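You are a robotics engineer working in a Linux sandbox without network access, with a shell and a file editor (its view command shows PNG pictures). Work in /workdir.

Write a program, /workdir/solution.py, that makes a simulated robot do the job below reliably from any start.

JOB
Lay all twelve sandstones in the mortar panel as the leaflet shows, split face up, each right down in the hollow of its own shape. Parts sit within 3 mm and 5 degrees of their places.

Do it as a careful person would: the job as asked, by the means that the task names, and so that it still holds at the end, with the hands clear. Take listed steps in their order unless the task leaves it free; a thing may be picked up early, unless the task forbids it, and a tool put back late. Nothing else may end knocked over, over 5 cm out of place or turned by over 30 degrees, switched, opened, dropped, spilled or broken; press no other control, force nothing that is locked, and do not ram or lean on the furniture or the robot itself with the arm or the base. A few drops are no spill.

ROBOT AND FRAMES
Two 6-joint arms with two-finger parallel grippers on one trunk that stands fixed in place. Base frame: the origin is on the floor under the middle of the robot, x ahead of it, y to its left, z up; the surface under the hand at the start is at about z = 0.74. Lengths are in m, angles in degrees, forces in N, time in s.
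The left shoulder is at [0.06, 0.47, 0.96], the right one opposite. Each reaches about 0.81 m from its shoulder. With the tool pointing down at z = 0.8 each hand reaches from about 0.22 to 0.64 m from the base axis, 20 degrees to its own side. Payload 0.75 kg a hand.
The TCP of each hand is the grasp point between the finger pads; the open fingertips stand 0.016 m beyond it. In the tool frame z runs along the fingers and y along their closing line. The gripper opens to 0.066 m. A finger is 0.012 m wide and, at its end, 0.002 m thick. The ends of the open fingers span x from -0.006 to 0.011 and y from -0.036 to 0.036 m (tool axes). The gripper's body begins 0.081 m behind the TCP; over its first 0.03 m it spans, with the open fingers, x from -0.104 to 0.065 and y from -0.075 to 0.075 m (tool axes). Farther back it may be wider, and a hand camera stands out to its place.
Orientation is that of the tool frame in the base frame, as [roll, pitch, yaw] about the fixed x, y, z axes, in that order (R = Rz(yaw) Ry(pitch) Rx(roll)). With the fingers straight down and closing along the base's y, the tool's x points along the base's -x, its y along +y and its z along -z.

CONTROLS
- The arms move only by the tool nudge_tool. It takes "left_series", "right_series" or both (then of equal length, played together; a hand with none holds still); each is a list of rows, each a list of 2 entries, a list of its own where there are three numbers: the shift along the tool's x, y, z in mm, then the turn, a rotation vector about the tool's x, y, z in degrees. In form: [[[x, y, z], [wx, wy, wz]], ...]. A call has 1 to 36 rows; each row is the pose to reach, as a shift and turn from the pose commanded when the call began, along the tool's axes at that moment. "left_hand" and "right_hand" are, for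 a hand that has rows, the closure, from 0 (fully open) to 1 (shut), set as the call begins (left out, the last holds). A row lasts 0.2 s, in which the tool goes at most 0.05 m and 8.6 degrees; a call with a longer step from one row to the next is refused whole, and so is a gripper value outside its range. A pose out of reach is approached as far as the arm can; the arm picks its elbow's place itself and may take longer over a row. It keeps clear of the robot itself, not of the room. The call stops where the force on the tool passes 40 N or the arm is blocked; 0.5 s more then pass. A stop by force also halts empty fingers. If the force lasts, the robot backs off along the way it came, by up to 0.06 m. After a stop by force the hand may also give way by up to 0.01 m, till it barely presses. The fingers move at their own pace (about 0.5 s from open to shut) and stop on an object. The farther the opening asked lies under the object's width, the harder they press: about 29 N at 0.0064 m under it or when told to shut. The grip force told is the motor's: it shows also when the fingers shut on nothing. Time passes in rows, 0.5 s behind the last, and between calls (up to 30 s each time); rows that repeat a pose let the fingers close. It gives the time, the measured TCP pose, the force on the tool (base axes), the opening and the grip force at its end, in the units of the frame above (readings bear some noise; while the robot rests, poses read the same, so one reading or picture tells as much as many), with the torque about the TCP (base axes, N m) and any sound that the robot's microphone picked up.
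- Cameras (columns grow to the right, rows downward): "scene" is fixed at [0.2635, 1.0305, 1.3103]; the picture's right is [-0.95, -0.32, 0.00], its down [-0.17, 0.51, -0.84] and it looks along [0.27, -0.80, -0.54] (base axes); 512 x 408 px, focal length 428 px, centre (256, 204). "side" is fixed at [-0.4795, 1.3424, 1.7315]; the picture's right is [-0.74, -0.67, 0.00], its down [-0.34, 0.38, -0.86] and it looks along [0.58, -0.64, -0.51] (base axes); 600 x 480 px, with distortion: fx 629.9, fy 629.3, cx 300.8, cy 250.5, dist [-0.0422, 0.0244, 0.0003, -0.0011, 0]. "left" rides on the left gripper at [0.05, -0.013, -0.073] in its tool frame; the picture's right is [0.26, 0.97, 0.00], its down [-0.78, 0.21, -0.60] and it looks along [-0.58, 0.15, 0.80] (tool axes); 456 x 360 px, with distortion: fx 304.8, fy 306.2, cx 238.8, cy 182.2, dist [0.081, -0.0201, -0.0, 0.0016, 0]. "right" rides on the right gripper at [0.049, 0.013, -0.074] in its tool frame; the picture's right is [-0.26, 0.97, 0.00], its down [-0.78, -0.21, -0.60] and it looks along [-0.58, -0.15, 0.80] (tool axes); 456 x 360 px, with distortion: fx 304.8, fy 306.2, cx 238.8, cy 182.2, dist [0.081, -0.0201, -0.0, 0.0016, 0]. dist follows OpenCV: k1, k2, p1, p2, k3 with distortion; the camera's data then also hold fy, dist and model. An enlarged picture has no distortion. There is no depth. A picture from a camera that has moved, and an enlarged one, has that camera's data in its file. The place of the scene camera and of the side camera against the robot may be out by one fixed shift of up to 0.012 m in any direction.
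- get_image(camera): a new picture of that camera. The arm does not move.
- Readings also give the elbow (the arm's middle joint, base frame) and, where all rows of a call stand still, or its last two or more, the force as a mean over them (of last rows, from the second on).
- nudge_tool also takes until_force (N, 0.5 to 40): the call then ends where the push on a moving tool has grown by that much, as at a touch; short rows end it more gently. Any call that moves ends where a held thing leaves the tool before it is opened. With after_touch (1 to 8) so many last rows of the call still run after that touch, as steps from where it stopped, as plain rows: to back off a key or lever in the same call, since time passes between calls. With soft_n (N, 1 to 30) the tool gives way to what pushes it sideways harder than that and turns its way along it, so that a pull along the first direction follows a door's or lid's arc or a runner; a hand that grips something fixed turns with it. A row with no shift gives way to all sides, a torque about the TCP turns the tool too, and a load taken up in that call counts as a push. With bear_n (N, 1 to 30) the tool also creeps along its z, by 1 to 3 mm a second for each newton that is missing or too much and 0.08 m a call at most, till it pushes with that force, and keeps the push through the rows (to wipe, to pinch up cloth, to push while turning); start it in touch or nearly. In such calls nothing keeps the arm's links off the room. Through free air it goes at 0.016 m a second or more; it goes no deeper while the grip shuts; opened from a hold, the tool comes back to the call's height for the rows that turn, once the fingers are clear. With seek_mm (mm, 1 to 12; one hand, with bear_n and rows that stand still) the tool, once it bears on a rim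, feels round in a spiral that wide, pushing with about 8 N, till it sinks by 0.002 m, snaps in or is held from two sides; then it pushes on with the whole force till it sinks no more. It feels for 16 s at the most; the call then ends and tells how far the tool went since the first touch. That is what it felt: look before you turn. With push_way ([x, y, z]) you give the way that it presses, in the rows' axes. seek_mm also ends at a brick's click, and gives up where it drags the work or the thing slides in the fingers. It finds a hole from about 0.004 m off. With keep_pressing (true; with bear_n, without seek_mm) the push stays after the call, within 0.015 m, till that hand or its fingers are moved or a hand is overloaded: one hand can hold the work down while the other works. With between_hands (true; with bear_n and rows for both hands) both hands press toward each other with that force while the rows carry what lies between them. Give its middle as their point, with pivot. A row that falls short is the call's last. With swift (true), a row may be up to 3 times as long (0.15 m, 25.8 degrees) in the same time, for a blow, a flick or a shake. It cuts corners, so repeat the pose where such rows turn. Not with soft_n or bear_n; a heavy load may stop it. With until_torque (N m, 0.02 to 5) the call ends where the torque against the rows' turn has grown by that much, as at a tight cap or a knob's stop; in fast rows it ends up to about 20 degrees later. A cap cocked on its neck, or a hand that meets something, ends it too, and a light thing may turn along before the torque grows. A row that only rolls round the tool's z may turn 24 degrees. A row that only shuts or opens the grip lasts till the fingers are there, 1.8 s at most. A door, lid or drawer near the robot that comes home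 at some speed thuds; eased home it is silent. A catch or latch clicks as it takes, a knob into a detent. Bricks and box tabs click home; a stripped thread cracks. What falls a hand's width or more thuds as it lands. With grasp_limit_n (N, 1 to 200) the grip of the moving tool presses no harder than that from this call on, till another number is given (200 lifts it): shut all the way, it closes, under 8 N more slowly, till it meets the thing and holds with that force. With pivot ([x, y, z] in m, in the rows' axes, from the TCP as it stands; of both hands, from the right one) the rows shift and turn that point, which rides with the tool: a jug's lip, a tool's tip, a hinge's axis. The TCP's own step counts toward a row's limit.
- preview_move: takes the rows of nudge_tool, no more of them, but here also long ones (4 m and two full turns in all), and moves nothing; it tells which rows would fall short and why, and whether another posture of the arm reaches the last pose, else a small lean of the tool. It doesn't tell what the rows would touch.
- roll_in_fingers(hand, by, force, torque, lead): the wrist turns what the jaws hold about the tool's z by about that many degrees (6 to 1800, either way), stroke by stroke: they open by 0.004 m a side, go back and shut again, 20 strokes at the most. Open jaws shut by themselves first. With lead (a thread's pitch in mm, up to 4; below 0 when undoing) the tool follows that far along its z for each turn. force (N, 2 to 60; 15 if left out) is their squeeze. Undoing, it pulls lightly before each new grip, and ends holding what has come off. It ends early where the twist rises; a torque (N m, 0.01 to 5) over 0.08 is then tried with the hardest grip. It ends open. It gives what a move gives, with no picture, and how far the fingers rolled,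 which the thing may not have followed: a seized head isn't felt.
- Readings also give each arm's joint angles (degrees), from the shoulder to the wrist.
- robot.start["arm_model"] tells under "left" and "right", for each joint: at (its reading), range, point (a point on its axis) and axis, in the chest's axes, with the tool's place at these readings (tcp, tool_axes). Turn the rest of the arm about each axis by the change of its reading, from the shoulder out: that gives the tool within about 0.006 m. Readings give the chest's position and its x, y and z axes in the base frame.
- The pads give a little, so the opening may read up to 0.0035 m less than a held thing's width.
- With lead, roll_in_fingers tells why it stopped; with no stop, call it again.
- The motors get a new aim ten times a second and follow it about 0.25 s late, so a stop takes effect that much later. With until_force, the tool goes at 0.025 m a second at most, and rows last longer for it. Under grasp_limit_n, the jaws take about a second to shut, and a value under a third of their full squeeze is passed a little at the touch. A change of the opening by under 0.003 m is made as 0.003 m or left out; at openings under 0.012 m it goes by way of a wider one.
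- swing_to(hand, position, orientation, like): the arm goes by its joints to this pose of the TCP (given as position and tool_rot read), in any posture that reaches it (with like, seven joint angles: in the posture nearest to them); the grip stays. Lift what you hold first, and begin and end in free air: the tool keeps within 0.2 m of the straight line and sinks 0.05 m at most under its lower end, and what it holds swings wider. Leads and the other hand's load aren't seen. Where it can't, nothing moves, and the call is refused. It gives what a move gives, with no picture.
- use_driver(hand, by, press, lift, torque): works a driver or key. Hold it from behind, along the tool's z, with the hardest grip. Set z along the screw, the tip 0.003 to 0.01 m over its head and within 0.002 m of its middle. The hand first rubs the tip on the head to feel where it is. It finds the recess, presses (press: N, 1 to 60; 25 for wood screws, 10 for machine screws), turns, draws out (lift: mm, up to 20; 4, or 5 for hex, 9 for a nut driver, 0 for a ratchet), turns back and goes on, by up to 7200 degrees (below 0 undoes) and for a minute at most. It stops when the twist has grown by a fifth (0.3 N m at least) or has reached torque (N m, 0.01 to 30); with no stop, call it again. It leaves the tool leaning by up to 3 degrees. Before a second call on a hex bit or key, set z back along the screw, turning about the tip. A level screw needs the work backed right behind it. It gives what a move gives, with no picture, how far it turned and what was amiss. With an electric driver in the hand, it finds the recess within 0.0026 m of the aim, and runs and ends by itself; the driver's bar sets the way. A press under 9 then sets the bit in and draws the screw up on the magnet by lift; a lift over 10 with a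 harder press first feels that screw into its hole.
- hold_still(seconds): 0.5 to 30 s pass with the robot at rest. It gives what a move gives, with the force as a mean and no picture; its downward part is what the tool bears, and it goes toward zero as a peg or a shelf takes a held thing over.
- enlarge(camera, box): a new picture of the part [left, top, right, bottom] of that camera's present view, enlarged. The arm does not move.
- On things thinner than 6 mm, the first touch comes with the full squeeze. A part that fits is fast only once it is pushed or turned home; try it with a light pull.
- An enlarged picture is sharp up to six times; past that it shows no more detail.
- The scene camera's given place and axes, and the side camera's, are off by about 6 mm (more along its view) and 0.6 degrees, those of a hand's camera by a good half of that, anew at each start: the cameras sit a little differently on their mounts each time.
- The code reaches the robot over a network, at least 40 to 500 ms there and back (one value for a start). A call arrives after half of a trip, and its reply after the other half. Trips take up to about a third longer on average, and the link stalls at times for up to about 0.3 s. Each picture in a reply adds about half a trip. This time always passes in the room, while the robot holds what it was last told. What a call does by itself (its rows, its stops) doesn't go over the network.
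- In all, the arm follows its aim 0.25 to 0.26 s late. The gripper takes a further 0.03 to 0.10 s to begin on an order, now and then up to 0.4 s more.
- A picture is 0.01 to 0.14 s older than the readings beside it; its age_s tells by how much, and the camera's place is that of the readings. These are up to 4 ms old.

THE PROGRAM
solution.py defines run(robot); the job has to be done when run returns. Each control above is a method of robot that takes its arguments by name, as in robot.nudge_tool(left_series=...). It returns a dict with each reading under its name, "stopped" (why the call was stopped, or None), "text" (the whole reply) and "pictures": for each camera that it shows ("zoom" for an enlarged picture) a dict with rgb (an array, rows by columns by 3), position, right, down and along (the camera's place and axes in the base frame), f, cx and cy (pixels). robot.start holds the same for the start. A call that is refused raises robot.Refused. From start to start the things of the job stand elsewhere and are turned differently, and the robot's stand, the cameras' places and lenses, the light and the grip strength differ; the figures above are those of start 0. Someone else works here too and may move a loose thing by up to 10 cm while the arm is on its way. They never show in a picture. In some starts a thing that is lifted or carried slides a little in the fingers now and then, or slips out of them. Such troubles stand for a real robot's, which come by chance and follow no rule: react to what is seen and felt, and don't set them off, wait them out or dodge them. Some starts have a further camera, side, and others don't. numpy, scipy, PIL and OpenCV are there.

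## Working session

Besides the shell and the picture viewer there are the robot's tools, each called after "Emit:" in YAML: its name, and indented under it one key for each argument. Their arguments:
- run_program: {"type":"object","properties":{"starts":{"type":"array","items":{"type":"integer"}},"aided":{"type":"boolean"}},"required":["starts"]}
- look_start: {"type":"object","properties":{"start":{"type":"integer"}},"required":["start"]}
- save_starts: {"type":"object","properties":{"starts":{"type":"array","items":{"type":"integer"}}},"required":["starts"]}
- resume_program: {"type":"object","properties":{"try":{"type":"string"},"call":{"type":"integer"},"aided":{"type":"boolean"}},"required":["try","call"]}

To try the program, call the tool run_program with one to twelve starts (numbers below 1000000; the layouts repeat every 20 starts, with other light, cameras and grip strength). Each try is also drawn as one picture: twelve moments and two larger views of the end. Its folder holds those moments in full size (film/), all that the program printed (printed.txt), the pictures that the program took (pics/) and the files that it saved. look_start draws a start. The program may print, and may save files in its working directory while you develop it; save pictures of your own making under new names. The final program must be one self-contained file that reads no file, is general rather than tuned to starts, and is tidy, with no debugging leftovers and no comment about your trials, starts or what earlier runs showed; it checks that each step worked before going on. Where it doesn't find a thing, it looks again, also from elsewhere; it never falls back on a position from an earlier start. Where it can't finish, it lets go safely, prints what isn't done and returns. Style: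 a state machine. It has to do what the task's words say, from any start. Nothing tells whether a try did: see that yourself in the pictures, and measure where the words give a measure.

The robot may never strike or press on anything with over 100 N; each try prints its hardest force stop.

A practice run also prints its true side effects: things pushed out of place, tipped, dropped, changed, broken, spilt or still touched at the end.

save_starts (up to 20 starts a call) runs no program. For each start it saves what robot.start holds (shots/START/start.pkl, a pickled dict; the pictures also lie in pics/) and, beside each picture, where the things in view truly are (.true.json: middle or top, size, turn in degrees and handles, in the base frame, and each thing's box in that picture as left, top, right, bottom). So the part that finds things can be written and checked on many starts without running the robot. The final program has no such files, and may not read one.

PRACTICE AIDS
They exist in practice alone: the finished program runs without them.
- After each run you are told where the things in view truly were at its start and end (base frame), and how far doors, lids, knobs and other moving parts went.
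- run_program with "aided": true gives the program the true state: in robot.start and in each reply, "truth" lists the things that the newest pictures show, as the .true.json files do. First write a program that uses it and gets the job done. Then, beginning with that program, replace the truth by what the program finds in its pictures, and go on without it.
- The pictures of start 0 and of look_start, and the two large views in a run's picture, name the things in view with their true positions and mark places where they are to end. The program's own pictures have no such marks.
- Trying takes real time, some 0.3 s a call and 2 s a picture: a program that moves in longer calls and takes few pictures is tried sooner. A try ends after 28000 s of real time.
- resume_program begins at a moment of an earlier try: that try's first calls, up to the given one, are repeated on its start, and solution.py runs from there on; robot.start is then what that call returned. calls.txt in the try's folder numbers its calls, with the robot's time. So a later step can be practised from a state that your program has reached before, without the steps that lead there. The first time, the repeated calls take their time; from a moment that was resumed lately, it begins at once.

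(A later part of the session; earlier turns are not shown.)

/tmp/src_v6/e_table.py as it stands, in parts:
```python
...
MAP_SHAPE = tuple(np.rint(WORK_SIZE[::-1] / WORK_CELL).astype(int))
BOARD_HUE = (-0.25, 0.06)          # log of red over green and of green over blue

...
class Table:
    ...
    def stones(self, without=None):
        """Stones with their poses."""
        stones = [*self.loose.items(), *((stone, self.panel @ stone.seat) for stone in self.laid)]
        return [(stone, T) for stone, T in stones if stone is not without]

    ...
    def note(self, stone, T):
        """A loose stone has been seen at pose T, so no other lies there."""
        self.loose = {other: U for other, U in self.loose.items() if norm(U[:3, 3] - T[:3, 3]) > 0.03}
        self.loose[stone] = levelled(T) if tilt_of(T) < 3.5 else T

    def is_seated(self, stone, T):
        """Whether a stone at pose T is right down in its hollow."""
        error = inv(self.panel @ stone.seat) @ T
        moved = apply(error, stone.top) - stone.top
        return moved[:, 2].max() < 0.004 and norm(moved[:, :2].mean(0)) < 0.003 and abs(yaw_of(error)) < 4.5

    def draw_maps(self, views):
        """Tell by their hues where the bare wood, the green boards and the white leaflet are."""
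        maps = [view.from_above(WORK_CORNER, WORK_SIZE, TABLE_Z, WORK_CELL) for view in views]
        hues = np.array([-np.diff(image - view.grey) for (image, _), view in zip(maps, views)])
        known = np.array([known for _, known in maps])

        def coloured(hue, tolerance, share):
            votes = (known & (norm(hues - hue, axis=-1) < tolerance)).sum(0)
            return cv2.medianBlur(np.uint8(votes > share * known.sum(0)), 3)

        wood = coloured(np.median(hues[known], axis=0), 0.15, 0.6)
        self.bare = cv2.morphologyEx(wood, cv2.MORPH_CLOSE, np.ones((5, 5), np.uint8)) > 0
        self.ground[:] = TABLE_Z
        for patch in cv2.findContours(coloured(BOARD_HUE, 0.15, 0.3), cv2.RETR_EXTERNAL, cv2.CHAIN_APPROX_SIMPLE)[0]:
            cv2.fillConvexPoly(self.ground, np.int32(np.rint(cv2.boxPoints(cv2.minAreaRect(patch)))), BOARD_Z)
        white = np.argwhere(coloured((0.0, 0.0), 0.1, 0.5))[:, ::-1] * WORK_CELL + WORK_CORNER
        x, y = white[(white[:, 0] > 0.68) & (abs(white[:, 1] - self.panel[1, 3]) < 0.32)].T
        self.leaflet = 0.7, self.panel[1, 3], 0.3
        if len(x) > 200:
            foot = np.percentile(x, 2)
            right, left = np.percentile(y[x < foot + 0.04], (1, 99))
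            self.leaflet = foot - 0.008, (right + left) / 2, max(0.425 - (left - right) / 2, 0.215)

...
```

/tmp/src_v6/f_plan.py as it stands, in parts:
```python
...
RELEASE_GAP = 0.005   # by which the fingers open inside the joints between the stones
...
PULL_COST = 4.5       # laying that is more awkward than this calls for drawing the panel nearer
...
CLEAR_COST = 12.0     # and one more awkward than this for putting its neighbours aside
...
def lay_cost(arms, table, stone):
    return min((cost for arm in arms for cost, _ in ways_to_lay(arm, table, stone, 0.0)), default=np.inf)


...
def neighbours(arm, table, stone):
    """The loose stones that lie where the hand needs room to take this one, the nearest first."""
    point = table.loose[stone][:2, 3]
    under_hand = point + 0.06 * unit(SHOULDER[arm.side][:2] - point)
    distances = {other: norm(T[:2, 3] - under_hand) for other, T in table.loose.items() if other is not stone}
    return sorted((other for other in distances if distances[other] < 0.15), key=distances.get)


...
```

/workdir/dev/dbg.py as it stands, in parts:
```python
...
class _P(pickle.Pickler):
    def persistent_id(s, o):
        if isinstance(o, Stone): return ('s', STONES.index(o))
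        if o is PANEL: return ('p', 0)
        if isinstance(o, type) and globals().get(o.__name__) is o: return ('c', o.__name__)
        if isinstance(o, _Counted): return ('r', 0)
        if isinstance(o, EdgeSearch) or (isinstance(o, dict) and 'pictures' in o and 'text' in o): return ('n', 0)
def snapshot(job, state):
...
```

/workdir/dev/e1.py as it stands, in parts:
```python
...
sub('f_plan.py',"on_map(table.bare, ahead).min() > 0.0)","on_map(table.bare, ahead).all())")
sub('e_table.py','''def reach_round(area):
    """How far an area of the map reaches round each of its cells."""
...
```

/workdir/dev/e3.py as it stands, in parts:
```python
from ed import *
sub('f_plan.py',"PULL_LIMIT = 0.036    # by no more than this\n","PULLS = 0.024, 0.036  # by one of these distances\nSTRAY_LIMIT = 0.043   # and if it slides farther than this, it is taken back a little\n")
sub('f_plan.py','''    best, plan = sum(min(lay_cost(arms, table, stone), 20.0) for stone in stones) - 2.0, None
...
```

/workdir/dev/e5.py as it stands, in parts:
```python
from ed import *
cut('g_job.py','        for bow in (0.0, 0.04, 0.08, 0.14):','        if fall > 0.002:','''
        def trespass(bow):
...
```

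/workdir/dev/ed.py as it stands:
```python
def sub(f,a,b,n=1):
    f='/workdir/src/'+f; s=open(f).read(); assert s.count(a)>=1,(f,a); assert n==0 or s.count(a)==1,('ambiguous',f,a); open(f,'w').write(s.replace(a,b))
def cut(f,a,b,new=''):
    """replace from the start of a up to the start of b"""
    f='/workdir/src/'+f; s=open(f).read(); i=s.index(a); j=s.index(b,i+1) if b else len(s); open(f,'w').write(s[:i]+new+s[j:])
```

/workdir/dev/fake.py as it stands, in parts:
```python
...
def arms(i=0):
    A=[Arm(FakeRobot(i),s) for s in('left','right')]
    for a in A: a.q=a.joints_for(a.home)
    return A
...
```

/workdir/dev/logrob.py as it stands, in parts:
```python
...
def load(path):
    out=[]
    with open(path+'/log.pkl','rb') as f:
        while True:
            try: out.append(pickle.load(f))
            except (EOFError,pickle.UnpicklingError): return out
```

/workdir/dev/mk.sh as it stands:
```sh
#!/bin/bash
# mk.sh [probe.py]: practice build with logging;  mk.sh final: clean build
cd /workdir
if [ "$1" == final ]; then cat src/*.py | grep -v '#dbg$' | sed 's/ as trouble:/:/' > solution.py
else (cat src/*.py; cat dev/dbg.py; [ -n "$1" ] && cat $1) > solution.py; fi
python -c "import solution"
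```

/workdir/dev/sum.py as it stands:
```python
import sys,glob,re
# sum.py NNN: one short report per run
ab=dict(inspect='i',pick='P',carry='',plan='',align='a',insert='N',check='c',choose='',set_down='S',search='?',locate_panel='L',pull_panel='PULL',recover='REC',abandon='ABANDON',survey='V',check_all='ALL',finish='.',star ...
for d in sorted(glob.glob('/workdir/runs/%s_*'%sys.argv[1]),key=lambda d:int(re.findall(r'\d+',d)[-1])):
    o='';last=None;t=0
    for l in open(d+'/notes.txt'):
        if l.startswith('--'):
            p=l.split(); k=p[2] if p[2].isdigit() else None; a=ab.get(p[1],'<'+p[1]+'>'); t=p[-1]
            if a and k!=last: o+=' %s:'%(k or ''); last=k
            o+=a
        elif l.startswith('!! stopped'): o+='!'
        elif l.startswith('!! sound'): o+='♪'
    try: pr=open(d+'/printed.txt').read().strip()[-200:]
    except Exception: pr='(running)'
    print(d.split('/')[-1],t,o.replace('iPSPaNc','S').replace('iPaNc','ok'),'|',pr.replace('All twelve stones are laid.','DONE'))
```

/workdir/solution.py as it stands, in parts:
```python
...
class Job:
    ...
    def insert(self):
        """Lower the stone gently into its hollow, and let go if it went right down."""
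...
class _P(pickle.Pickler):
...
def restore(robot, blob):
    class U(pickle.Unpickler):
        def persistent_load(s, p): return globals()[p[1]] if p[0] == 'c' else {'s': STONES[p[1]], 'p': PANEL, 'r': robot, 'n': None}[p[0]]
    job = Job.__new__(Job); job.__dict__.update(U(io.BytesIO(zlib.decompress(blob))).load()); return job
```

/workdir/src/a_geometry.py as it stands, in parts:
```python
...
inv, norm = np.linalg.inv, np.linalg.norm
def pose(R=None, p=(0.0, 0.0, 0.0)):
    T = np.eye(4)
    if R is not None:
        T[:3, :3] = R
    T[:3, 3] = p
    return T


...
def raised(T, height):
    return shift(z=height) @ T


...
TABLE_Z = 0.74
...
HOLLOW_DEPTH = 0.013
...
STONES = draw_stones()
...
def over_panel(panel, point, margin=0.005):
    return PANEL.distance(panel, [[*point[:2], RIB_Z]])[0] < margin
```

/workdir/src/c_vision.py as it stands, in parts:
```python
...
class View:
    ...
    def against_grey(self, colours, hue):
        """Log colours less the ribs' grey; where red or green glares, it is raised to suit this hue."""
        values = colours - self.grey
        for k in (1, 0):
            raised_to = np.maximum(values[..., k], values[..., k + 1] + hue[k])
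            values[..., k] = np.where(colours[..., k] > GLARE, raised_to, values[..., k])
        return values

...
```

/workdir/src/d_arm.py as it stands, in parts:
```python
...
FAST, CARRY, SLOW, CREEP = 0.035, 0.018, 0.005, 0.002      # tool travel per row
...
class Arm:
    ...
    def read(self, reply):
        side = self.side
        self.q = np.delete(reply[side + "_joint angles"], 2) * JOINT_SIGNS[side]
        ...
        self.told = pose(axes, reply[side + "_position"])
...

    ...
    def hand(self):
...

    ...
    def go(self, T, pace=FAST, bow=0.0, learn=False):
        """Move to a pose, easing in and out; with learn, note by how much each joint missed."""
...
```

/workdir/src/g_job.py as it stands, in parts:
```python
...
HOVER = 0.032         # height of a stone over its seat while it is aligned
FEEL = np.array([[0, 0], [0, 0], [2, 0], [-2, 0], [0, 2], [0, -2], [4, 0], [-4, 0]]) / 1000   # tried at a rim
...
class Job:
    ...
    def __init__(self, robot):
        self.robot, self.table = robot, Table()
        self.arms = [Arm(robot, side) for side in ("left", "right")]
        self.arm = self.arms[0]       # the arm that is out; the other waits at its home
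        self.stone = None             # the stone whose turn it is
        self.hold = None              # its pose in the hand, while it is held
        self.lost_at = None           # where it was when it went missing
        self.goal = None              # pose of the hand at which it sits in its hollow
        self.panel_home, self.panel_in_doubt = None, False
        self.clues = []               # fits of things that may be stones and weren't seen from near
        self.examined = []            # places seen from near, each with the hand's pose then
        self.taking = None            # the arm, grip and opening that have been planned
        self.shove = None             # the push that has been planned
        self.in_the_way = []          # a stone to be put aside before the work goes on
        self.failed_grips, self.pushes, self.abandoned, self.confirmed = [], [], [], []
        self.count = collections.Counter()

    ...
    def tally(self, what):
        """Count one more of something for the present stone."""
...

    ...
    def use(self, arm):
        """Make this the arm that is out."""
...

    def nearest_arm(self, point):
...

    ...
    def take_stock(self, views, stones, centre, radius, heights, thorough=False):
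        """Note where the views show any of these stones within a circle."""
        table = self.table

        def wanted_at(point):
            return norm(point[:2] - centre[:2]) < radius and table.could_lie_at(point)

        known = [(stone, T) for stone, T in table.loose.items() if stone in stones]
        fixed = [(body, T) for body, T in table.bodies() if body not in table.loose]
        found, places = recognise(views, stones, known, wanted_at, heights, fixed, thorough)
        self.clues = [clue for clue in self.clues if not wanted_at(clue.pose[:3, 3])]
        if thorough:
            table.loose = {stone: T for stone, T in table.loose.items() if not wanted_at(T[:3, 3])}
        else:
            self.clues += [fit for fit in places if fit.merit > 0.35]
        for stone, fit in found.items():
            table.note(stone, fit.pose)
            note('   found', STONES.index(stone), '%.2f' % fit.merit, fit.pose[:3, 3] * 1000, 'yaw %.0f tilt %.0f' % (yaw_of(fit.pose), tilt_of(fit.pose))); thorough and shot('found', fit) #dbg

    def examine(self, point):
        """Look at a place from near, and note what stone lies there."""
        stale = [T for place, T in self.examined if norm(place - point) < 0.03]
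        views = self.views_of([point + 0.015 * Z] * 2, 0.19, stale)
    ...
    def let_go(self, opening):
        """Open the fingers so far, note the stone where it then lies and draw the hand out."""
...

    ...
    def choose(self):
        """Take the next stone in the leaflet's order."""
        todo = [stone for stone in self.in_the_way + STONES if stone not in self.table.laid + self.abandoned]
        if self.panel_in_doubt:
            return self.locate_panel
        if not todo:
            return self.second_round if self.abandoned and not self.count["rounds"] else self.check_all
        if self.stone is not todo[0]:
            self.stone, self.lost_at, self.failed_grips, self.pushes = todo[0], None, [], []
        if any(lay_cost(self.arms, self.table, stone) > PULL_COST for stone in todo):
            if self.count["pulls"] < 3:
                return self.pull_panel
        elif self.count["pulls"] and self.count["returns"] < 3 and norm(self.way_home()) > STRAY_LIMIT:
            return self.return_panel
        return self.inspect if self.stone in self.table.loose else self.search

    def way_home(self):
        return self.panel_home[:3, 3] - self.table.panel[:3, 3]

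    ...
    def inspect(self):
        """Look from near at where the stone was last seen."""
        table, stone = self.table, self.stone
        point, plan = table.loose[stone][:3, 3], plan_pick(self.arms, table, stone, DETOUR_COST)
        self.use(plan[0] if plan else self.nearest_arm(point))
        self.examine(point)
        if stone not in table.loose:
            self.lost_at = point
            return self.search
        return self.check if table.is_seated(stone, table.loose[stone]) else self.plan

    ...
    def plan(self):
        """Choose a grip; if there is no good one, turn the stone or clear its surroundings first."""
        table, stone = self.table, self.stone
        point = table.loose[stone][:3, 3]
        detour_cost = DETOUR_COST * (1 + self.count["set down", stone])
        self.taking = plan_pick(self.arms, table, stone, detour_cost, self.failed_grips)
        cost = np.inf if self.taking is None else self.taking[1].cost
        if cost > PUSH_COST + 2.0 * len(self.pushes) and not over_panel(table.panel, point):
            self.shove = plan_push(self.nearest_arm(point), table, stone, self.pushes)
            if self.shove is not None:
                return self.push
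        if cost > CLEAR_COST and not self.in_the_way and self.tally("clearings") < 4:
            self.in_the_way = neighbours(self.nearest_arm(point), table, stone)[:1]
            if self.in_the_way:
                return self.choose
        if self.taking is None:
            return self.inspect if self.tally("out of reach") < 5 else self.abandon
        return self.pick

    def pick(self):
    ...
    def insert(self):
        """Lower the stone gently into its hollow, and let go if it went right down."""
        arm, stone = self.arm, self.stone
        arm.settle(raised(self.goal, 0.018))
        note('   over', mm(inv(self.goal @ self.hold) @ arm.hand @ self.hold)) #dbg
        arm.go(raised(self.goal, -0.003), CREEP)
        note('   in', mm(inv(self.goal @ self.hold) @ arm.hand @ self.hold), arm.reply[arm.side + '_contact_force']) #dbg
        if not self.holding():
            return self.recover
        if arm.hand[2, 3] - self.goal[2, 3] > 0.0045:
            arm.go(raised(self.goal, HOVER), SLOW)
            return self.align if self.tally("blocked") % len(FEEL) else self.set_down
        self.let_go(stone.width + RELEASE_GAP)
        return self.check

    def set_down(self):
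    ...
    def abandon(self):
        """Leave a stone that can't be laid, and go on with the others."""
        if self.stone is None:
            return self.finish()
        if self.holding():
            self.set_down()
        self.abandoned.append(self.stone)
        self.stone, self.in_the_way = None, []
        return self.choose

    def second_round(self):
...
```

```bash
cd /workdir/dev; python - <<'E'
from ed import *
cut('e_table.py','''        hues = np.array([-np.diff(image - view.grey)''','''        self.ground[:] = TABLE_Z
        for patch''','''        known = np.array([known for _, known in maps])

        def hues_like(hue):
            return np.array([-np.diff(view.against_grey(image, hue)) for (image, _), view in zip(maps, views)])

        def coloured(hue, tolerance, share):
            votes = (known & (norm(hues_like(hue) - hue, axis=-1) < tolerance)).sum(0)
            return cv2.medianBlur(np.uint8(votes > share * known.sum(0)), 3)

        paper = coloured((0.0, 0.0), 0.1, 0.5)
        wood = coloured(np.median(hues_like(WOOD_HUE)[known], axis=0), 0.15, 0.6) * (1 - paper)
        self.bare = cv2.morphologyEx(wood, cv2.MORPH_CLOSE, np.ones((5, 5), np.uint8)) > 0
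''')
sub('e_table.py','''np.argwhere(coloured((0.0, 0.0), 0.1, 0.5))[:, ::-1]''','''np.argwhere(paper)[:, ::-1]''')
sub('e_table.py','''BOARD_HUE = (-0.25, 0.06)          # log of red over green and of green over blue''','''BOARD_HUE, WOOD_HUE = (-0.25, 0.06), (0.17, 0.33)    # log of red over green and of green over blue''')
E
cd ..; export OMP_NUM_THREADS=1; (V=1 python dev/t_over.py 244 survey 2 >/tmp/a1 & V=1 python dev/t_over.py 0 survey 2 > /tmp/a2; wait); cat /tmp/a1 /tmp/a2
```

```text
022_start39 96 [('extra', 6, 0.8), ('extra', 9, 0.78)]
022_start52 95 [('extra', 9, 0.77)]
025_start40 89 [('miss', 10, 'brown', np.float64(0.51))]
025_start54 94 [('miss', 11, 'yellow', np.float64(0.61))]
G 244.0 survey new {'bare': 19834, 'board': 8596, 'leaf': np.int64(11), 'ok': 127, 'extra': 3, 'missed': 2} merit 0.765 225s
022_start39 96 [('extra', 9, 0.78), ('extra', 6, 0.75)]
022_start52 95 [('extra', 9, 0.75)]
G 0.0 survey new {'bare': 19593, 'board': 6408, 'leaf': np.int64(11), 'ok': 129, 'extra': 3} merit 0.774 114s
```

```bash
cd /workdir/dev; python - <<'E'
from ed import *
sub('e_table.py','''        def coloured(hue, tolerance, share):
            votes = (known & (norm''','''        def coloured(hue, tolerance, share, among=known):
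            votes = (among & (norm''')
sub('e_table.py','''        for patch in cv2.findContours(coloured(BOARD_HUE, 0.15, 0.3), cv2.RETR_EXTERNAL, cv2.CHAIN_APPROX_SIMPLE)[0]:''',
'''        for patch in cv2.findContours(green, cv2.RETR_EXTERNAL, cv2.CHAIN_APPROX_SIMPLE)[0]:''')
sub('e_table.py','''        self.bare = cv2.morphologyEx(wood''','''        green = coloured(BOARD_HUE, 0.15, 0.3, known & [image.max(-1) < GLARE for image, _ in maps])
        self.bare = cv2.morphologyEx(wood''')
E
cd ..; export OMP_NUM_THREADS=1; (V=1 python dev/t_over.py 270 survey 3 >/tmp/a1 & V=1 python dev/t_over.py 244 inspect 4 blind > /tmp/a2; wait); cat /tmp/a1 /tmp/a2
```

```text
025_start40 89 [('diff', 11, 0.66, np.float64(0.59)), ('miss', 10, 'brown', np.float64(0.51))]
025_start54 94 [('miss', 11, 'yellow', np.float64(0.61))]
025_start88 100 [('extra', 6, 0.77), ('extra', 10, 0.64)]
G 270.0 survey new {'bare': 20859, 'board': 6320, 'leaf': np.int64(8), 'ok': 90, 'differs': 1, 'missed': 2, 'extra': 2} merit 0.777 193s
G 244.0 inspect new {'ok': 112} merit 0.860 165s
```

```bash
cd /workdir/dev; python - <<'E'
from ed import *
sub('g_job.py','''        for stone, fit in found.items():
            table.note(stone, fit.pose)
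''','''        for stone, fit in found.items():
            if fit.merit < 0.7 and norm(table.loose.get(stone, fit.pose)[:3, 3] - fit.pose[:3, 3]) > radius + 0.1:
                self.clues += [] if fit in self.clues else [fit]
                note('   ignored', STONES.index(stone), '%.2f' % fit.merit, fit.pose[:3, 3] * 1000) #dbg
                continue
            table.note(stone, fit.pose)
''')
sub('g_job.py','''        """Note where the views show any of these stones within a circle."""''','''        """Note where the views show any of these stones within a circle.

        A faint likeness to a stone that is known to lie far away counts only as a clue.
        """''')
sub('g_job.py','''        self.panel_home, self.panel_in_doubt = None, False
''','''        self.panel_home, self.panel_in_doubt, self.hollow_in_doubt = None, False, False
''')
sub('g_job.py','''        todo = [stone for stone in self.in_the_way + STONES if stone not in self.table.laid + self.abandoned]
        if self.panel_in_doubt:
            return self.locate_panel
''','''        todo = self.in_the_way + [stone for stone in STONES if stone not in self.table.laid + self.abandoned]
        if self.panel_in_doubt:
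            return self.locate_panel
        if self.hollow_in_doubt:
            return self.look_into_hollow
''')
sub('g_job.py','''        point = table.loose[stone][:3, 3]
        detour_cost =''','''        point = table.loose[stone][:3, 3]
        if not over_panel(table.panel, point) and self.puts_aside(table.strays()):
            return self.choose
        detour_cost =''')
sub('g_job.py','''        if cost > CLEAR_COST and not self.in_the_way and self.tally("clearings") < 4:
            self.in_the_way = neighbours(self.nearest_arm(point), table, stone)[:1]
            if self.in_the_way:
                return self.choose
        if self.taking is None:
            return self.inspect if self.tally("out of reach") < 5 else self.abandon
        return self.pick
''','''        if cost > CLEAR_COST and self.puts_aside(neighbours(self.nearest_arm(point), table, stone)):
            return self.choose
        if self.taking is None:
            return self.inspect if self.tally("out of reach") < 5 else self.abandon
        return self.pick

    def puts_aside(self, stones):
        """Have the first of these stones put aside before the present one is taken; whether that is to be."""
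        if not stones or self.in_the_way or self.tally("clearings") > 3:
            return False
        self.in_the_way = stones[:1]
        return True
''')
sub('g_job.py','''        if arm.hand[2, 3] - self.goal[2, 3] > 0.0045:
            arm.go(raised(self.goal, HOVER), SLOW)
            return self.align if self.tally("blocked") % len(FEEL) else self.set_down
        self.let_go(stone.width + RELEASE_GAP)
        return self.check
''','''        height = arm.hand[2, 3] - self.goal[2, 3]
        if height > 0.0045:
            arm.go(raised(self.goal, HOVER), SLOW)
            self.hollow_in_doubt = height > HOLLOW_DEPTH + 0.006
            return self.align if self.tally("blocked") % len(FEEL) and not self.hollow_in_doubt else self.set_down
        self.let_go(stone.width + RELEASE_GAP)
        return self.check

    def look_into_hollow(self):
        """See what has stopped the stone above the ribs."""
        point = (self.table.panel @ self.stone.seat)[:3, 3]
        self.use(self.nearest_arm(point))
        self.examine(point)
        self.hollow_in_doubt = False
        return self.choose
''')
sub('g_job.py','''        self.stone, self.in_the_way = None, []
        return self.choose
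''','''        self.stone, self.in_the_way, self.hollow_in_doubt = None, [], False
        return self.choose
''')
sub('e_table.py','''    def draw_maps(self''','''    def strays(self):
        """The loose stones that lie on the panel, but not in their own hollows."""
        return [stone for stone, T in self.loose.items()
                if over_panel(self.panel, T[:3, 3]) and not self.is_seated(stone, T)]

    def draw_maps(self''')
E
grep -n "in_the_way\|abandoned" ../src/g_job.py
```

```text
34:        self.in_the_way = []          # a stone to be put aside before the work goes on
35:        self.failed_grips, self.pushes, self.abandoned, self.confirmed = [], [], [], []
261:        todo = self.in_the_way + [stone for stone in STONES if stone not in self.table.laid + self.abandoned]
267:            return self.second_round if self.abandoned and not self.count["rounds"] else self.check_all
374:        if not stones or self.in_the_way or self.tally("clearings") > 3:
376:        self.in_the_way = stones[:1]
454:        if self.stone in self.in_the_way or not cost < limit:
513:            place = plan_set_down(arm, self.arms, table, stone, self.hold, stone in self.in_the_way)
529:        self.failed_grips, self.in_the_way = [], []
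571:        return self.finish if len(table.laid + self.abandoned) == len(STONES) else self.choose
601:        self.abandoned.append(self.stone)
602:        self.stone, self.in_the_way, self.hollow_in_doubt = None, [], False
607:        self.abandoned, self.count = [], collections.Counter(rounds=1)
```

```bash
cd /workdir/dev; python - <<'E'
from ed import *
sub('g_job.py','''        todo = self.in_the_way + [stone for stone in STONES if stone not in self.table.laid + self.abandoned]
''','''        wanted = self.in_the_way + [stone for stone in STONES if stone not in self.abandoned]
        todo = [stone for stone in wanted if stone not in self.table.laid]
''')
sub('g_job.py','''            self.lost_at = point
            return self.search
''','''            self.lost_at, self.in_the_way = point, []
            return self.choose
''')
sub('g_job.py','''        return self.finish if len(table.laid + self.abandoned) == len(STONES) else self.choose
''','''        return self.finish if set(table.laid + self.abandoned) == set(STONES) else self.choose
''')
# lean snapshots
s=open('dbg.py').read()
s=s.replace("if isinstance(o, EdgeSearch) or (","if isinstance(o, (EdgeSearch, View)) or (")
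open('dbg.py','w').write(s)
E
cat resume.py; cat > /tmp/tw.py <<'E'
def tweak(job):
    job.hollow_in_doubt = False
    job.arms[0].grey = np.array([5.646, 5.544, 5.396])
E
cd ..; python - <<'E'
import pickle,numpy as np
D={**pickle.load(open('/tmp/grey0.pkl','rb')),**pickle.load(open('/tmp/grey1.pkl','rb'))}
x=D['027_start51','left']; print(np.median(np.concatenate([b for a,b in x]),0)-[-0.676,-0.68,-0.668])
E
python dev/resume.py 027_start51 2082 choose /tmp/tw.py
```

```text
import sys,pickle,base64,subprocess
# resume.py RUN T [state] [extra.py]: build solution.py that goes on from the snapshot at robot time T
run,t=sys.argv[1],float(sys.argv[2]); S=[]
with open(f'/workdir/runs/{run}/snaps.pkl','rb') as F:
    while True:
        try: S.append(pickle.load(F))
        except EOFError: break
name=sys.argv[3] if len(sys.argv)>3 and sys.argv[3]!='-' else None
n,st,tt,blob=min((s for s in S if name in(None,s[1])),key=lambda s:abs(s[2]-t))
extra=open(sys.argv[4]).read() if len(sys.argv)>4 else 'def tweak(job): pass\n'
open('/tmp/probe.py','w').write(extra+f"""
def run(robot):
    rb = start_logging(robot); rb.n = {n}; job = restore(rb, base64.b64decode({base64.b64encode(blob)!r}))
    for a in job.arms: a.reply = dict(t={tt})
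    job.start = job.{st}; tweak(job); job.run()
""")
subprocess.run(['/workdir/dev/mk.sh','/tmp/probe.py']); print('call',n,st,tt)
[5.64903009 5.54610365 5.39775826]
call 774 choose 2082.2
```

```bash
cd /workdir; ls -la solution.py; python - <<'E'
s=open('/workdir/dev/resume.py').read()
s=s.replace("""n,st,tt,blob=min((s for s in S if name in(None,s[1])),key=lambda s:abs(s[2]-t))
""","""n,st,tt,blob=min((s for s in S if name in(None,s[1])),key=lambda s:abs(s[2]-t))
del S; sys.path.insert(0,'/workdir/dev'); import lib,io,zlib
class R(lib._Counted):
    def __init__(s): pass
b=io.BytesIO(); lib._P(b).dump(lib.restore(R(),blob).__dict__); blob=zlib.compress(b.getvalue())
""")
open('/workdir/dev/resume.py','w').write(s)
E
python dev/resume.py 027_start51 2082 choose /tmp/tw.py; ls -la solution.py
```

```text
-rw-r--r-- 1 agent agent 5098987 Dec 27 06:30 solution.py
call 774 choose 2082.2
-rw-r--r-- 1 agent agent 130735 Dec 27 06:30 solution.py
```

Emit:
resume_program:
  try: "027_start51"
  call: 774

```text
start 51: the program ran to its end; ended at 2720 s after 274 calls; force stops 0; side effects: none; picture: runs/029_start51/film.png
truly, at the start (base frame, m): mortar panel middle [0.475, 0.21, 0.753], turned -5.0 degrees; orange sandstone middle [0.413, -0.19, 0.764], turned -177.0 degrees; cream sandstone middle [0.536, 0.57, 0.764], turned 86.0 degrees; brown sandstone middle [0.651, -0.264, 0.765], turned 128.0 degrees; yellow sandstone middle [0.654, 0.587, 0.764], turned -109.0 degrees; beige sandstone middle [0.51, -0.266, 0.764], turned -165.0 degrees; red sandstone middle [0.517, -0.091, 0.765], turned -90.0 degrees; yellow sandstone middle [0.408, 0.56, 0.764], turned -168.0 degrees; cream sandstone middle [0.622, 0.471, 0.764], turned 159.0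 degrees; brown sandstone middle [0.628, -0.075, 0.765], turned 28.0 degrees; yellow sandstone middle [0.374, 0.472, 0.761], turned -16.0 degrees; beige sandstone middle [0.486, 0.418, 0.764], turned -144.0 degrees; orange sandstone middle [0.425, -0.096, 0.765], turned -92.0 degrees; second stone board middle [0.52, -0.153, 0.746], turned -87.0 degrees; teal t-shirt middle [0.445, -0.448, 0.762], its own corners (two of the hem, then the upper outer ends) [[0.468, -0.499, 0.743], [0.439, -0.444, 0.742], [0.507, -0.416, 0.741], [0.33, -0.492, 0.741]], the middle of its top edge [0.41, -0.403, 0.742], 22% lying open
truly, at the end (base frame, m): mortar panel middle [0.475, 0.21, 0.753], turned -5.0 degrees; orange sandstone middle [0.363, 0.166, 0.765], turned -5.0 degrees; cream sandstone middle [0.44, 0.16, 0.765], turned -5.0 degrees; brown sandstone middle [0.514, 0.152, 0.766], turned -5.0 degrees; yellow sandstone middle [0.591, 0.145, 0.765], turned -5.0 degrees; beige sandstone middle [0.352, 0.226, 0.765], turned -5.0 degrees; red sandstone middle [0.436, 0.22, 0.766], turned -5.0 degrees; yellow sandstone middle [0.521, 0.211, 0.765], turned -3.0 degrees; cream sandstone middle [0.59, 0.203, 0.765], turned -5.0 degrees; brown sandstone middle [0.362, 0.281, 0.766], turned -5.0 degrees; yellow sandstone middle [0.439, 0.273, 0.765], turned -5.0 degrees; beige sandstone middle [0.526, 0.265, 0.765], turned -5.0 degrees; orange sandstone middle [0.606, 0.256, 0.766], turned -5.0 degrees; teal t-shirt middle [0.445, -0.448, 0.762], its own corners (two of the hem, then the upper outer ends) [[0.468, -0.499, 0.743], [0.439, -0.444, 0.742], [0.507, -0.416, 0.741], [0.33, -0.492, 0.741]], the middle of its top edge [0.41, -0.403, 0.742], 22% lying open; first stone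 board middle [0.535, 0.507, 0.746], turned -91.0 degrees; second stone board middle [0.52, -0.153, 0.746], turned -87.0 degrees
All twelve stones are laid.
```

```bash
cd /workdir; python dev/sum.py 029; grep -v "^     v" runs/029_start51/notes.txt | cut -c1-130 | head -110
```

```text
029_start51 t=2716  10:iPaNS<look_into_hollow>PULLLi 9:iPS 10:ok 11:iPSok<second_round>V 7:ok 9:okALL :. | DONE
-- choose 10 right t=2082
-- inspect 10 right t=2082
   found 10 0.92 [366.5  27.9 738. ] yaw 180 tilt 0
-- plan 10 left t=2100
-- pick 10 left t=2100
   grip left p0 a0 h16 cost 0.0 lay 0.066 [-55.4  50.2  67.3   0.6  64.8 122.4]
   pre 0.96 0.96 40 col 2.3 [-0.1  0.1  0.   0.5  1.4  0. ]
   down [-0.  -0.1  0.3 -0.2  0.   0.3] [-0.9, 0.1, 1.5]
   shut -0.5 [-0.  -0.1  0.2 -0.4 -0.3  0.2]
   hold 0.94 0.93 35 col 2.0 [-0.7 -0.3 -0.3 -1.6 -0.1  0.1] open -0.5
-- carry 10 left t=2123
   lay cost 0.0 [ 0.3  0.2  0.2  0.6 -1.5 15.7]
-- align 10 left t=2138
   hold 0.96 0.95 34 col 1.5 [-0.2  0.4  0.1 -1.2 -0.2  0.8] open -0.5
   panel 0.86 0.83 83 [ 0.  -0.1  0.1 -0.1  0.4  0.1]
-- insert 10 left t=2138
   over [-0.3 -0.7  0.1  2.5 -0.7 22.9]
   in [-0.8 -1.9  0.2  6.4 -2.4 22.3] [-10.1, 7.6, 26.9]
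-- set_down 10 left t=2153
   set down at (array([0.4, 0. , 0.7]), np.float64(29.999999999999996), np.float64(0.0))
   hold 0.96 0.94 35 col 1.8 [-0.2  1.5  0.  -1.   0.1  0.3] open -0.5
   put [ 0.5 -0.   0.2 -0.8  2.2 -1.2]
-- choose 10 left t=2169
-- look_into_hollow 10 left t=2169
   panel 0.85 0.80 208 [ 0.  -0.   0.  -0.1  0.3  0.2]
   panel 0.89 0.89 197 [-0.1  0.1  0.   0.3  0.4  0.5]
   found 9 0.81 [511.8 149.2 753.5] yaw 174 tilt 0
-- choose 10 left t=2179
-- pull_panel 10 left t=2179
   pull [23.5 -0.5  0. ] [461.6 174.7 756. ]
   panel 0.82 0.70 154 [ 0.   0.1  0.  -0.5 -0.2  0.4]
   pulled 12 3.1 [ 2.9 -6.  -0.4] [-11.7, 3.5, 7.7]
   pulled 18 3.4 [ 3.2 -9.5 -0.6] [-14.2, 2.0, 8.8]
   pulled 24 4.3 [  3.9 -15.5  -0.6] [-15.9, 1.5, 7.5]
   pulled 30 4.6 [  4.1 -19.1  -0.7] [-20.8, 2.6, 8.4]
   pulled 36 5.8 [  5.2 -26.8  -0.7] [-17.7, 0.1, 7.0]
   pulled 42 5.8 [  5.1 -28.2  -0.7] [-24.6, 3.2, 9.9]
   pulled 48 8.1 [  7.3 -36.3   4.9] [-19.8, -4.4, 1.2]
   pulled 54 7.8 [  6.9 -40.3   0.2] [-28.8, 2.0, 7.8]
-- locate_panel 10 left t=2229
   panel search (0.9080798158384727, np.float64(0.8828948206135244), 336, array([-0.1, -0.1,  0. , -3.7, -0.7,  0.3]))
-- choose 10 left t=2239
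-- inspect 10 left t=2239
   found 10 0.91 [365.5  27.  738.6] yaw 30 tilt 2
-- plan 10 left t=2253
-- choose 10 left t=2253
-- inspect 9 left t=2253
   panel 0.90 0.88 128 [-0.1  0.1  0.1  0.3 -0.4  0.1]
   panel 0.90 0.89 208 [0.1 0.1 0.  0.  0.1 0.2]
   found 9 0.85 [512.6 149.7 754.7] yaw 174 tilt 0
-- plan 9 left t=2262
-- pick 9 left t=2262
   grip left p0 a0 h16 cost 0.0 lay 0.066 [-35.5  52.3  59.5   0.6  70.5 147.9]
   pre 0.85 0.84 40 col 1.9 [-0.1 -0.1  0.1 -0.7  1.  -1.1]
   down [-0.3 -0.  -0.1 -0.1 -0.7 -0.9] [-6.2, 4.1, 7.8]
   shut -0.5 [-0.4 -0.   0.2 -1.1 -1.3 -1.3]
   hold 0.75 0.69 31 col 2.1 [ 0.6 -5.  -0.1 -1.5  0.6  0.4] open -0.5
-- carry 9 left t=2276
   lay cost 0.0 [-0.6  5.   0.1  2.6  1.9 14. ]
-- set_down 9 left t=2276
   set down at (array([0.3, 0.5, 0.7]), np.float64(-30.00000000000003), np.float64(0.0))
   hold 0.91 0.91 33 col 1.2 [ 0.3  3.2  0.1  1.6 -0.1 -1.8] open -0.5
   put [-0.2  0.5 -0.  -2.7  0.4 -2. ]
-- choose 9 left t=2299
-- inspect 10 left t=2299
   found 10 0.87 [366.2  25.3 738.1] yaw 30 tilt 0
-- plan 10 left t=2314
-- pick 10 left t=2314
   grip left p0 a0 h16 cost 0.0 lay 0.066 [-54.8  51.6  64.4   0.6  66.3 -87.9]
   pre 0.96 0.96 47 col 1.8 [-0.2 -0.2  0.  -0.1  1.1  0.4]
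   down [-0.1 -0.2 -0.  -0.2 -0.2 -1. ] [3.1, -4.3, -2.1]
   shut -0.5 [-0.1 -0.3  0.1 -0.1 -0.5 -0.1]
   hold 0.96 0.95 41 col 1.4 [-0.3 -0.1  0.1  0.3  0.  -0.8] open -0.5
-- carry 10 left t=2335
   lay cost 0.0 [ 0.2  0.  -0.  -0.4 -1.5 14.9]
-- align 10 left t=2342
   hold 0.95 0.95 41 col 1.7 [-0.6  0.9  0.1 -0.5 -0.4 -2.1] open -0.5
   panel 0.86 0.83 88 [-0.  -0.1  0.  -0.4  0.6  0. ]
-- insert 10 left t=2342
   over [ 0.2 -0.1  0.2  0.3 -0.5 19.3]
   in [ 0.1 -0.  -0.1 -0.3 -0.1 -0.7] [-2.8, 3.7, 7.6]
-- check 10 left t=2358
   panel 0.88 0.83 209 [ 0.1  0.1 -0.   0.1  0.6  0.3]
   panel 0.88 0.87 150 [ 0.1  0.2  0.  -0.4  0.5  0.1]
   seat 10 0.95 0.95 107 col 0.8 [ 0.4 -0.  -0.  -0.3 -0.3 -1.6] top -1.4
-- choose 10 left t=2367
-- inspect 11 left t=2367
   found 11 0.86 [660.3 581.1 751.1] yaw -109 tilt 2
-- plan 11 left t=2379
-- pick 11 left t=2379
   grip left p-16 a0 h12 cost 0.4 fetch 0.066 [  5.2  62.3  43.   16.2  71.  107. ]
   pre 0.98 0.98 42 col 1.6 [-0.  -0.   0.1  1.   0.6 -0.2]
   down [-0.1  0.2  0.2 -0.8  0.1 -2.9] [-1.4, 0.4, 1.0]
   shut -0.5 [-0.2  0.4  0.1 -0.8  0.4 -3. ]
   hold 0.91 0.89 29 col 1.5 [ 0.4  0.3 -0.1 -1.2  0.2 -0.5] open -0.5
-- carry 11 left t=2397
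   lay cost inf [-0.2 15.8  0.  -0.2  0.7  9.1]
-- set_down 11 left t=2397
   set down at (array([0.5, 0.7, 0.7]), np.float64(119.99999999999999), np.float64(0.0))
   hold 0.88 0.83 29 col 2.0 [ 0.   0.7  0.  -0.6 -0.  -0.2] open -0.5
   put [ 0.2 -0.   0.1 -0.1  0.  -1.7]
-- choose 11 left t=2424
-- inspect 11 left t=2424
   found 11 0.92 [535.2 699.  738.9] yaw 120 tilt 0
-- plan 11 left t=2433
-- pick 11 left t=2433
   grip left p-16 a0 h16 cost 0.4 lay 0.066 [19.1 51.2 67.  17.8 68.3 68.8]
   pre 0.98 0.98 45 col 0.5 [ 0.1 -0.   0.1 -0.4 -0.5 -0.2]
   down [-0.1  0.1 -0.1 -0.6 -0.8 -2.2] [4.7, 1.4, -2.7]
   shut -0.5 [-0.2  0.   0.4 -0.  -0.6 -1.7]
```

```bash
cd /workdir; grep -n "def shift_panel" -A28 src/g_job.py; cat > /tmp/lat.py <<'E'
import glob,re,numpy as np
N=lambda s:np.array([float(x) for x in re.findall(r'-?\d+\.?\d*',s)])
for f in sorted(glob.glob('/workdir/runs/02*/notes.txt')):
    way=None;L=[]
    for l in list(open(f))+['   pull [1 0 0]']:
        if l.startswith('   pull ['):
            if L: print(f.split('/')[-2],way.round(2),'gone %.0f'%g,'max lateral %.1f'%max(L))
            way=N(l)[:2];way/=np.linalg.norm(way);L=[]
        if l.startswith('   pulled'):
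            n=N(l);g=n[1];L.append(abs(n[2]*way[1]-n[3]*way[0]))
E
python /tmp/lat.py
```

```text
294:    def shift_panel(self, move):
295-        """Slide the panel along, with the shut fingers in a corner of a hollow."""
296-        table, hook = self.table, plan_hook(self.arms, self.table, unit(move))
297-        note('   pull', move * 1000, hook and hook[1][:3, 3] * 1000) #dbg
298-        if hook is None:
299-            return self.choose
300-        arm, hand, way = self.use(hook[0]), hook[1], unit(move)
301-        self.travel(raised(hand, 0.03))
302-        if self.panel_in(arm.look()) is None:
303-            return self.locate_panel
304-        arm.grip(0.0)
305-        arm.settle(raised(hand, 0.018), 0.002)
306-        arm.go(hand, SLOW)
307-        slope = 0.35 * way[:2] @ unit(hand[:2, 3] - SHOULDER[arm.side][:2])   # the arm rises as it pulls
308-        distance, aim, gone = norm(move) + 0.003, 0.006, 0.0
309-        while gone < distance and aim - gone < 0.045 and arm.force < 33.0:
310-            aim += 0.006 if distance - gone > 0.015 else 0.003
311-            arm.go(shift(*aim * way + slope * (aim - gone) * Z) @ hand, SLOW)
312-            gone = (arm.hand[:3, 3] - hand[:3, 3]) @ way
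313-            note('   pulled %.0f %.1f' % (aim * 1000, gone * 1000), (arm.hand[:3, 3] - hand[:3, 3]) * 1000, arm.reply[arm.side + '_contact_force']) #dbg
314-        arm.go(shift(*(gone - 0.005) * way) @ hand, SLOW)
315-        self.back_out()
316-        table.panel = shift(*max(gone - 0.004, 0.0) * way) @ table.panel
317-        return self.locate_panel
318-
319-    # -- states: finding and taking a stone -------------------------------------------------------
320-
321-    def inspect(self):
322-        """Look from near at where the stone was last seen."""
021_start28 [nan nan] gone 44 max lateral nan
021_start34 [nan nan] gone 41 max lateral nan
021_start48 [nan nan] gone 44 max lateral nan
022_start35 [nan nan] gone 47 max lateral nan
022_start46 [nan nan] gone 44 max lateral nan
022_start47 [nan nan] gone 43 max lateral nan
022_start68 [nan nan] gone 51 max lateral nan
023_start68 [ 0.71 -0.71] gone 5 max lateral 0.3
023_start68 [ 0.71 -0.71] gone 6 max lateral 0.3
023_start68 [ 0.71 -0.71] gone 6 max lateral 0.4
024_start68 [ 0.71 -0.71] gone 17 max lateral 0.3
025_start54 [-0.77  0.64] gone 30 max lateral 2.0
025_start55 [-0.77  0.64] gone 27 max lateral 1.4
025_start67 [-0.77  0.64] gone 29 max lateral 1.3
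025_start88 [-0.77  0.64] gone 39 max lateral 2.4
029_start51 [ 1.   -0.02] gone 8 max lateral 40.1/tmp/lat.py:8: RuntimeWarning: invalid value encountered in divide
  way=N(l)[:2];way/=np.linalg.norm(way);L=[]
```

```bash
cd /workdir/dev; python - <<'E'
from ed import *
sub('f_plan.py','STRAY_LIMIT','DRIFT_LIMIT')
cut('g_job.py','''        if any(lay_cost(self.arms, self.table, stone) > PULL_COST for stone in todo):''','''    def way_home(self):''','''        return self.panel_move(todo) or (self.inspect if self.stone in self.table.loose else self.search)

    def panel_move(self, todo):
        """The state that shifts the panel, if that is called for before these stones are laid."""
        if self.table.strays():
            return None
        if any(lay_cost(self.arms, self.table, stone) > PULL_COST for stone in todo):
            return self.pull_panel if self.count["pulls"] < 3 else None
        drifted = self.count["pulls"] and norm(self.way_home()) > DRIFT_LIMIT
        return self.return_panel if drifted and self.count["returns"] < 3 else None

''')
sub('g_job.py','''        distance, aim, gone = norm(move) + 0.003, 0.006, 0.0
        while gone < distance and aim - gone < 0.045 and arm.force < 33.0:
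''','''        distance, aim, gone, aside = norm(move) + 0.003, 0.006, 0.0, 0.0
        while gone < distance and aim - gone < 0.045 and abs(aside) < 0.008 and arm.force < 33.0:
''')
sub('g_job.py','''            gone = (arm.hand[:3, 3] - hand[:3, 3]) @ way
''','''            gone, aside = [way, np.cross(Z, way)] @ (arm.hand[:3, 3] - hand[:3, 3])
''')
E
cd ..; dev/mk.sh; python dev/smoke.py | tail -3; diff -u /tmp/src_v6/g_job.py src/g_job.py | grep -v '#dbg$'; export OMP_NUM_THREADS=1; (V=1 python dev/t_over.py 100 survey 3 >/tmp/a1 & V=1 python dev/t_over.py 0 inspect 3 > /tmp/a2; wait); cat /tmp/a1 /tmp/a2
```

```text
reached swing_to
start 1821 True
--- /tmp/src_v6/g_job.py	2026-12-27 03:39:10.939309481 +0000
+++ src/g_job.py	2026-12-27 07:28:25.795882874 +0000
@@ -26,7 +26,7 @@
         self.hold = None              # its pose in the hand, while it is held
         self.lost_at = None           # where it was when it went missing
         self.goal = None              # pose of the hand at which it sits in its hollow
-        self.panel_home, self.panel_in_doubt = None, False
+        self.panel_home, self.panel_in_doubt, self.hollow_in_doubt = None, False, False
         self.clues = []               # fits of things that may be stones and weren't seen from near
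         self.examined = []            # places seen from near, each with the hand's pose then
         self.taking = None            # the arm, grip and opening that have been planned
@@ -125,7 +125,10 @@
         return True
 
     def take_stock(self, views, stones, centre, radius, heights, thorough=False):
-        """Note where the views show any of these stones within a circle."""
+        """Note where the views show any of these stones within a circle.
+
+        A faint likeness to a stone that is known to lie far away counts only as a clue.
+        """
         table = self.table
 
         def wanted_at(point):
@@ -140,6 +143,10 @@
         else:
             self.clues += [fit for fit in places if fit.merit > 0.35]
         for stone, fit in found.items():
+            if fit.merit < 0.7 and norm(table.loose.get(stone, fit.pose)[:3, 3] - fit.pose[:3, 3]) > radius + 0.1:
+                self.clues += [] if fit in self.clues else [fit]
+                continue
             table.note(stone, fit.pose)
 
@@ -251,19 +258,26 @@
 
     def choose(self):
         """Take the next stone in the leaflet's order."""
-        todo = [stone for stone in self.in_the_way + STONES if stone not in self.table.laid + self.abandoned]
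+        wanted = self.in_the_way + [stone for stone in STONES if stone not in self.abandoned]
+        todo = [stone for stone in wanted if stone not in self.table.laid]
         if self.panel_in_doubt:
             return self.locate_panel
+        if self.hollow_in_doubt:
+            return self.look_into_hollow
         if not todo:
             return self.second_round if self.abandoned and not self.count["rounds"] else self.check_all
         if self.stone is not todo[0]:
             self.stone, self.lost_at, self.failed_grips, self.pushes = todo[0], None, [], []
+        return self.panel_move(todo) or (self.inspect if self.stone in self.table.loose else self.search)
+
+    def panel_move(self, todo):
+        """The state that shifts the panel, if that is called for before these stones are laid."""
+        if self.table.strays():
+            return None
         if any(lay_cost(self.arms, self.table, stone) > PULL_COST for stone in todo):
-            if self.count["pulls"] < 3:
-                return self.pull_panel
-        elif self.count["pulls"] and self.count["returns"] < 3 and norm(self.way_home()) > STRAY_LIMIT:
-            return self.return_panel
-        return self.inspect if self.stone in self.table.loose else self.search
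+            return self.pull_panel if self.count["pulls"] < 3 else None
+        drifted = self.count["pulls"] and norm(self.way_home()) > DRIFT_LIMIT
+        return self.return_panel if drifted and self.count["returns"] < 3 else None
 
     def way_home(self):
         return self.panel_home[:3, 3] - self.table.panel[:3, 3]
@@ -295,11 +309,11 @@
         arm.settle(raised(hand, 0.018), 0.002)
         arm.go(hand, SLOW)
         slope = 0.35 * way[:2] @ unit(hand[:2, 3] - SHOULDER[arm.side][:2])   # the arm rises as it pulls
-        distance, aim, gone = norm(move) + 0.003, 0.006, 0.0
-        while gone < distance and aim - gone < 0.045 and arm.force < 33.0:
+        distance, aim, gone, aside = norm(move) + 0.003, 0.006, 0.0, 0.0
+        while gone < distance and aim - gone < 0.045 and abs(aside) < 0.008 and arm.force < 33.0:
             aim += 0.006 if distance - gone > 0.015 else 0.003
             arm.go(shift(*aim * way + slope * (aim - gone) * Z) @ hand, SLOW)
-            gone = (arm.hand[:3, 3] - hand[:3, 3]) @ way
+            gone, aside = [way, np.cross(Z, way)] @ (arm.hand[:3, 3] - hand[:3, 3])
         arm.go(shift(*(gone - 0.005) * way) @ hand, SLOW)
         self.back_out()
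@@ -315,8 +329,8 @@
         self.use(plan[0] if plan else self.nearest_arm(point))
         self.examine(point)
         if stone not in table.loose:
-            self.lost_at = point
-            return self.search
+            self.lost_at, self.in_the_way = point, []
+            return self.choose
         return self.check if table.is_seated(stone, table.loose[stone]) else self.plan
 
     def search(self):
@@ -345,6 +359,8 @@
         """Choose a grip; if there is no good one, turn the stone or clear its surroundings first."""
         table, stone = self.table, self.stone
         point = table.loose[stone][:3, 3]
+        if not over_panel(table.panel, point) and self.puts_aside(table.strays()):
+            return self.choose
         detour_cost = DETOUR_COST * (1 + self.count["set down", stone])
         self.taking = plan_pick(self.arms, table, stone, detour_cost, self.failed_grips)
         cost = np.inf if self.taking is None else self.taking[1].cost
@@ -352,14 +368,19 @@
             self.shove = plan_push(self.nearest_arm(point), table, stone, self.pushes)
             if self.shove is not None:
                 return self.push
-        if cost > CLEAR_COST and not self.in_the_way and self.tally("clearings") < 4:
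-            self.in_the_way = neighbours(self.nearest_arm(point), table, stone)[:1]
-            if self.in_the_way:
-                return self.choose
+        if cost > CLEAR_COST and self.puts_aside(neighbours(self.nearest_arm(point), table, stone)):
+            return self.choose
         if self.taking is None:
             return self.inspect if self.tally("out of reach") < 5 else self.abandon
         return self.pick
 
+    def puts_aside(self, stones):
+        """Have the first of these stones put aside before the present one is taken; whether that is to be."""
+        if not stones or self.in_the_way or self.tally("clearings") > 3:
+            return False
+        self.in_the_way = stones[:1]
+        return True
+
     def pick(self):
         """Take the stone, after a last look at it from between the open fingers."""
         table, stone = self.table, self.stone
@@ -372,7 +393,7 @@
         fit = Fit(stone, [view], place, weights((1.0, 1.0, 3.0), (0.005, 0.005, 0.002)), (0.009, 0.005, 0.003, 0.002),
                   table.bodies(without=stone))
-        if fit.weakest < 0.45 or face_error(stone, [view], fit.pose) > 3.5:
+        if not is_convincing(fit, [view]):
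             self.failed_grips.append(grip)
             return self.inspect
         table.note(stone, fit.pose)
@@ -471,12 +492,22 @@
         if not self.holding():
             return self.recover
-        if arm.hand[2, 3] - self.goal[2, 3] > 0.0045:
+        height = arm.hand[2, 3] - self.goal[2, 3]
+        if height > 0.0045:
             arm.go(raised(self.goal, HOVER), SLOW)
-            return self.align if self.tally("blocked") % len(FEEL) else self.set_down
+            self.hollow_in_doubt = height > HOLLOW_DEPTH + 0.006
+            return self.align if self.tally("blocked") % len(FEEL) and not self.hollow_in_doubt else self.set_down
         self.let_go(stone.width + RELEASE_GAP)
         return self.check
 
+    def look_into_hollow(self):
+        """See what has stopped the stone above the ribs."""
+        point = (self.table.panel @ self.stone.seat)[:3, 3]
+        self.use(self.nearest_arm(point))
+        self.examine(point)
+        self.hollow_in_doubt = False
+        return self.choose
+
     def set_down(self):
         """Put the stone on a free place, turned so that it can be taken for laying."""
         arm, table, stone = self.arm, self.table, self.stone
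@@ -526,7 +557,7 @@
         seat = self.table.panel @ stone.seat
         fit = Fit(stone, views, seat, weights(4.0, 0.004), (0.006, 0.004, 0.002), self.table.bodies(without=stone))
-        return fit.weakest > 0.4 and face_error(stone, views, fit.pose) < 3.5 and self.table.is_seated(stone, fit.pose)
+        return is_convincing(fit, views) and self.table.is_seated(stone, fit.pose)
 
     # -- states: ending, and troubles ---------------------------------------------------------------
 
@@ -542,7 +573,7 @@
             if not self.seen_seated(stone, showing(views, apply(table.panel @ stone.seat, stone.height * Z))):
                 table.laid.remove(stone)
                 table.note(stone, table.panel @ stone.seat)
-        return self.finish if len(table.laid + self.abandoned) == len(STONES) else self.choose
+        return self.finish if set(table.laid + self.abandoned) == set(STONES) else self.choose
 
     def recover(self):
         """After a stop or a lost stone: get the hand into free air and take up the work again."""
@@ -552,6 +583,7 @@
         if self.hold is not None:
             arm.grip(0.0)
             if not self.holding():
+                print(f"The {self.stone.name} has slipped out of the fingers; looking for it.")
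                 point = (arm.hand @ self.hold)[:3, 3]
                 table.loose.pop(self.stone, None)
@@ -572,7 +604,7 @@
         if self.holding():
             self.set_down()
         self.abandoned.append(self.stone)
-        self.stone, self.in_the_way = None, []
+        self.stone, self.in_the_way, self.hollow_in_doubt = None, [], False
         return self.choose
 
     def second_round(self):
022_start68 102 [('extra', 10, 0.68)]
025_start40 89 [('diff', 11, 0.55, np.float64(0.59))]
025_start54 94 [('diff', 1, 0.6, np.float64(0.74)), ('miss', 11, 'yellow', np.float64(0.61))]
025_start88 100 [('extra', 10, 0.68)]
G 100.0 survey new {'bare': 19845, 'board': 6347, 'leaf': np.int64(8), 'ok': 90, 'extra': 2, 'differs': 2, 'missed': 1} merit 0.771 77s
G 0.0 inspect new {'ok': 149} merit 0.870 166s
```

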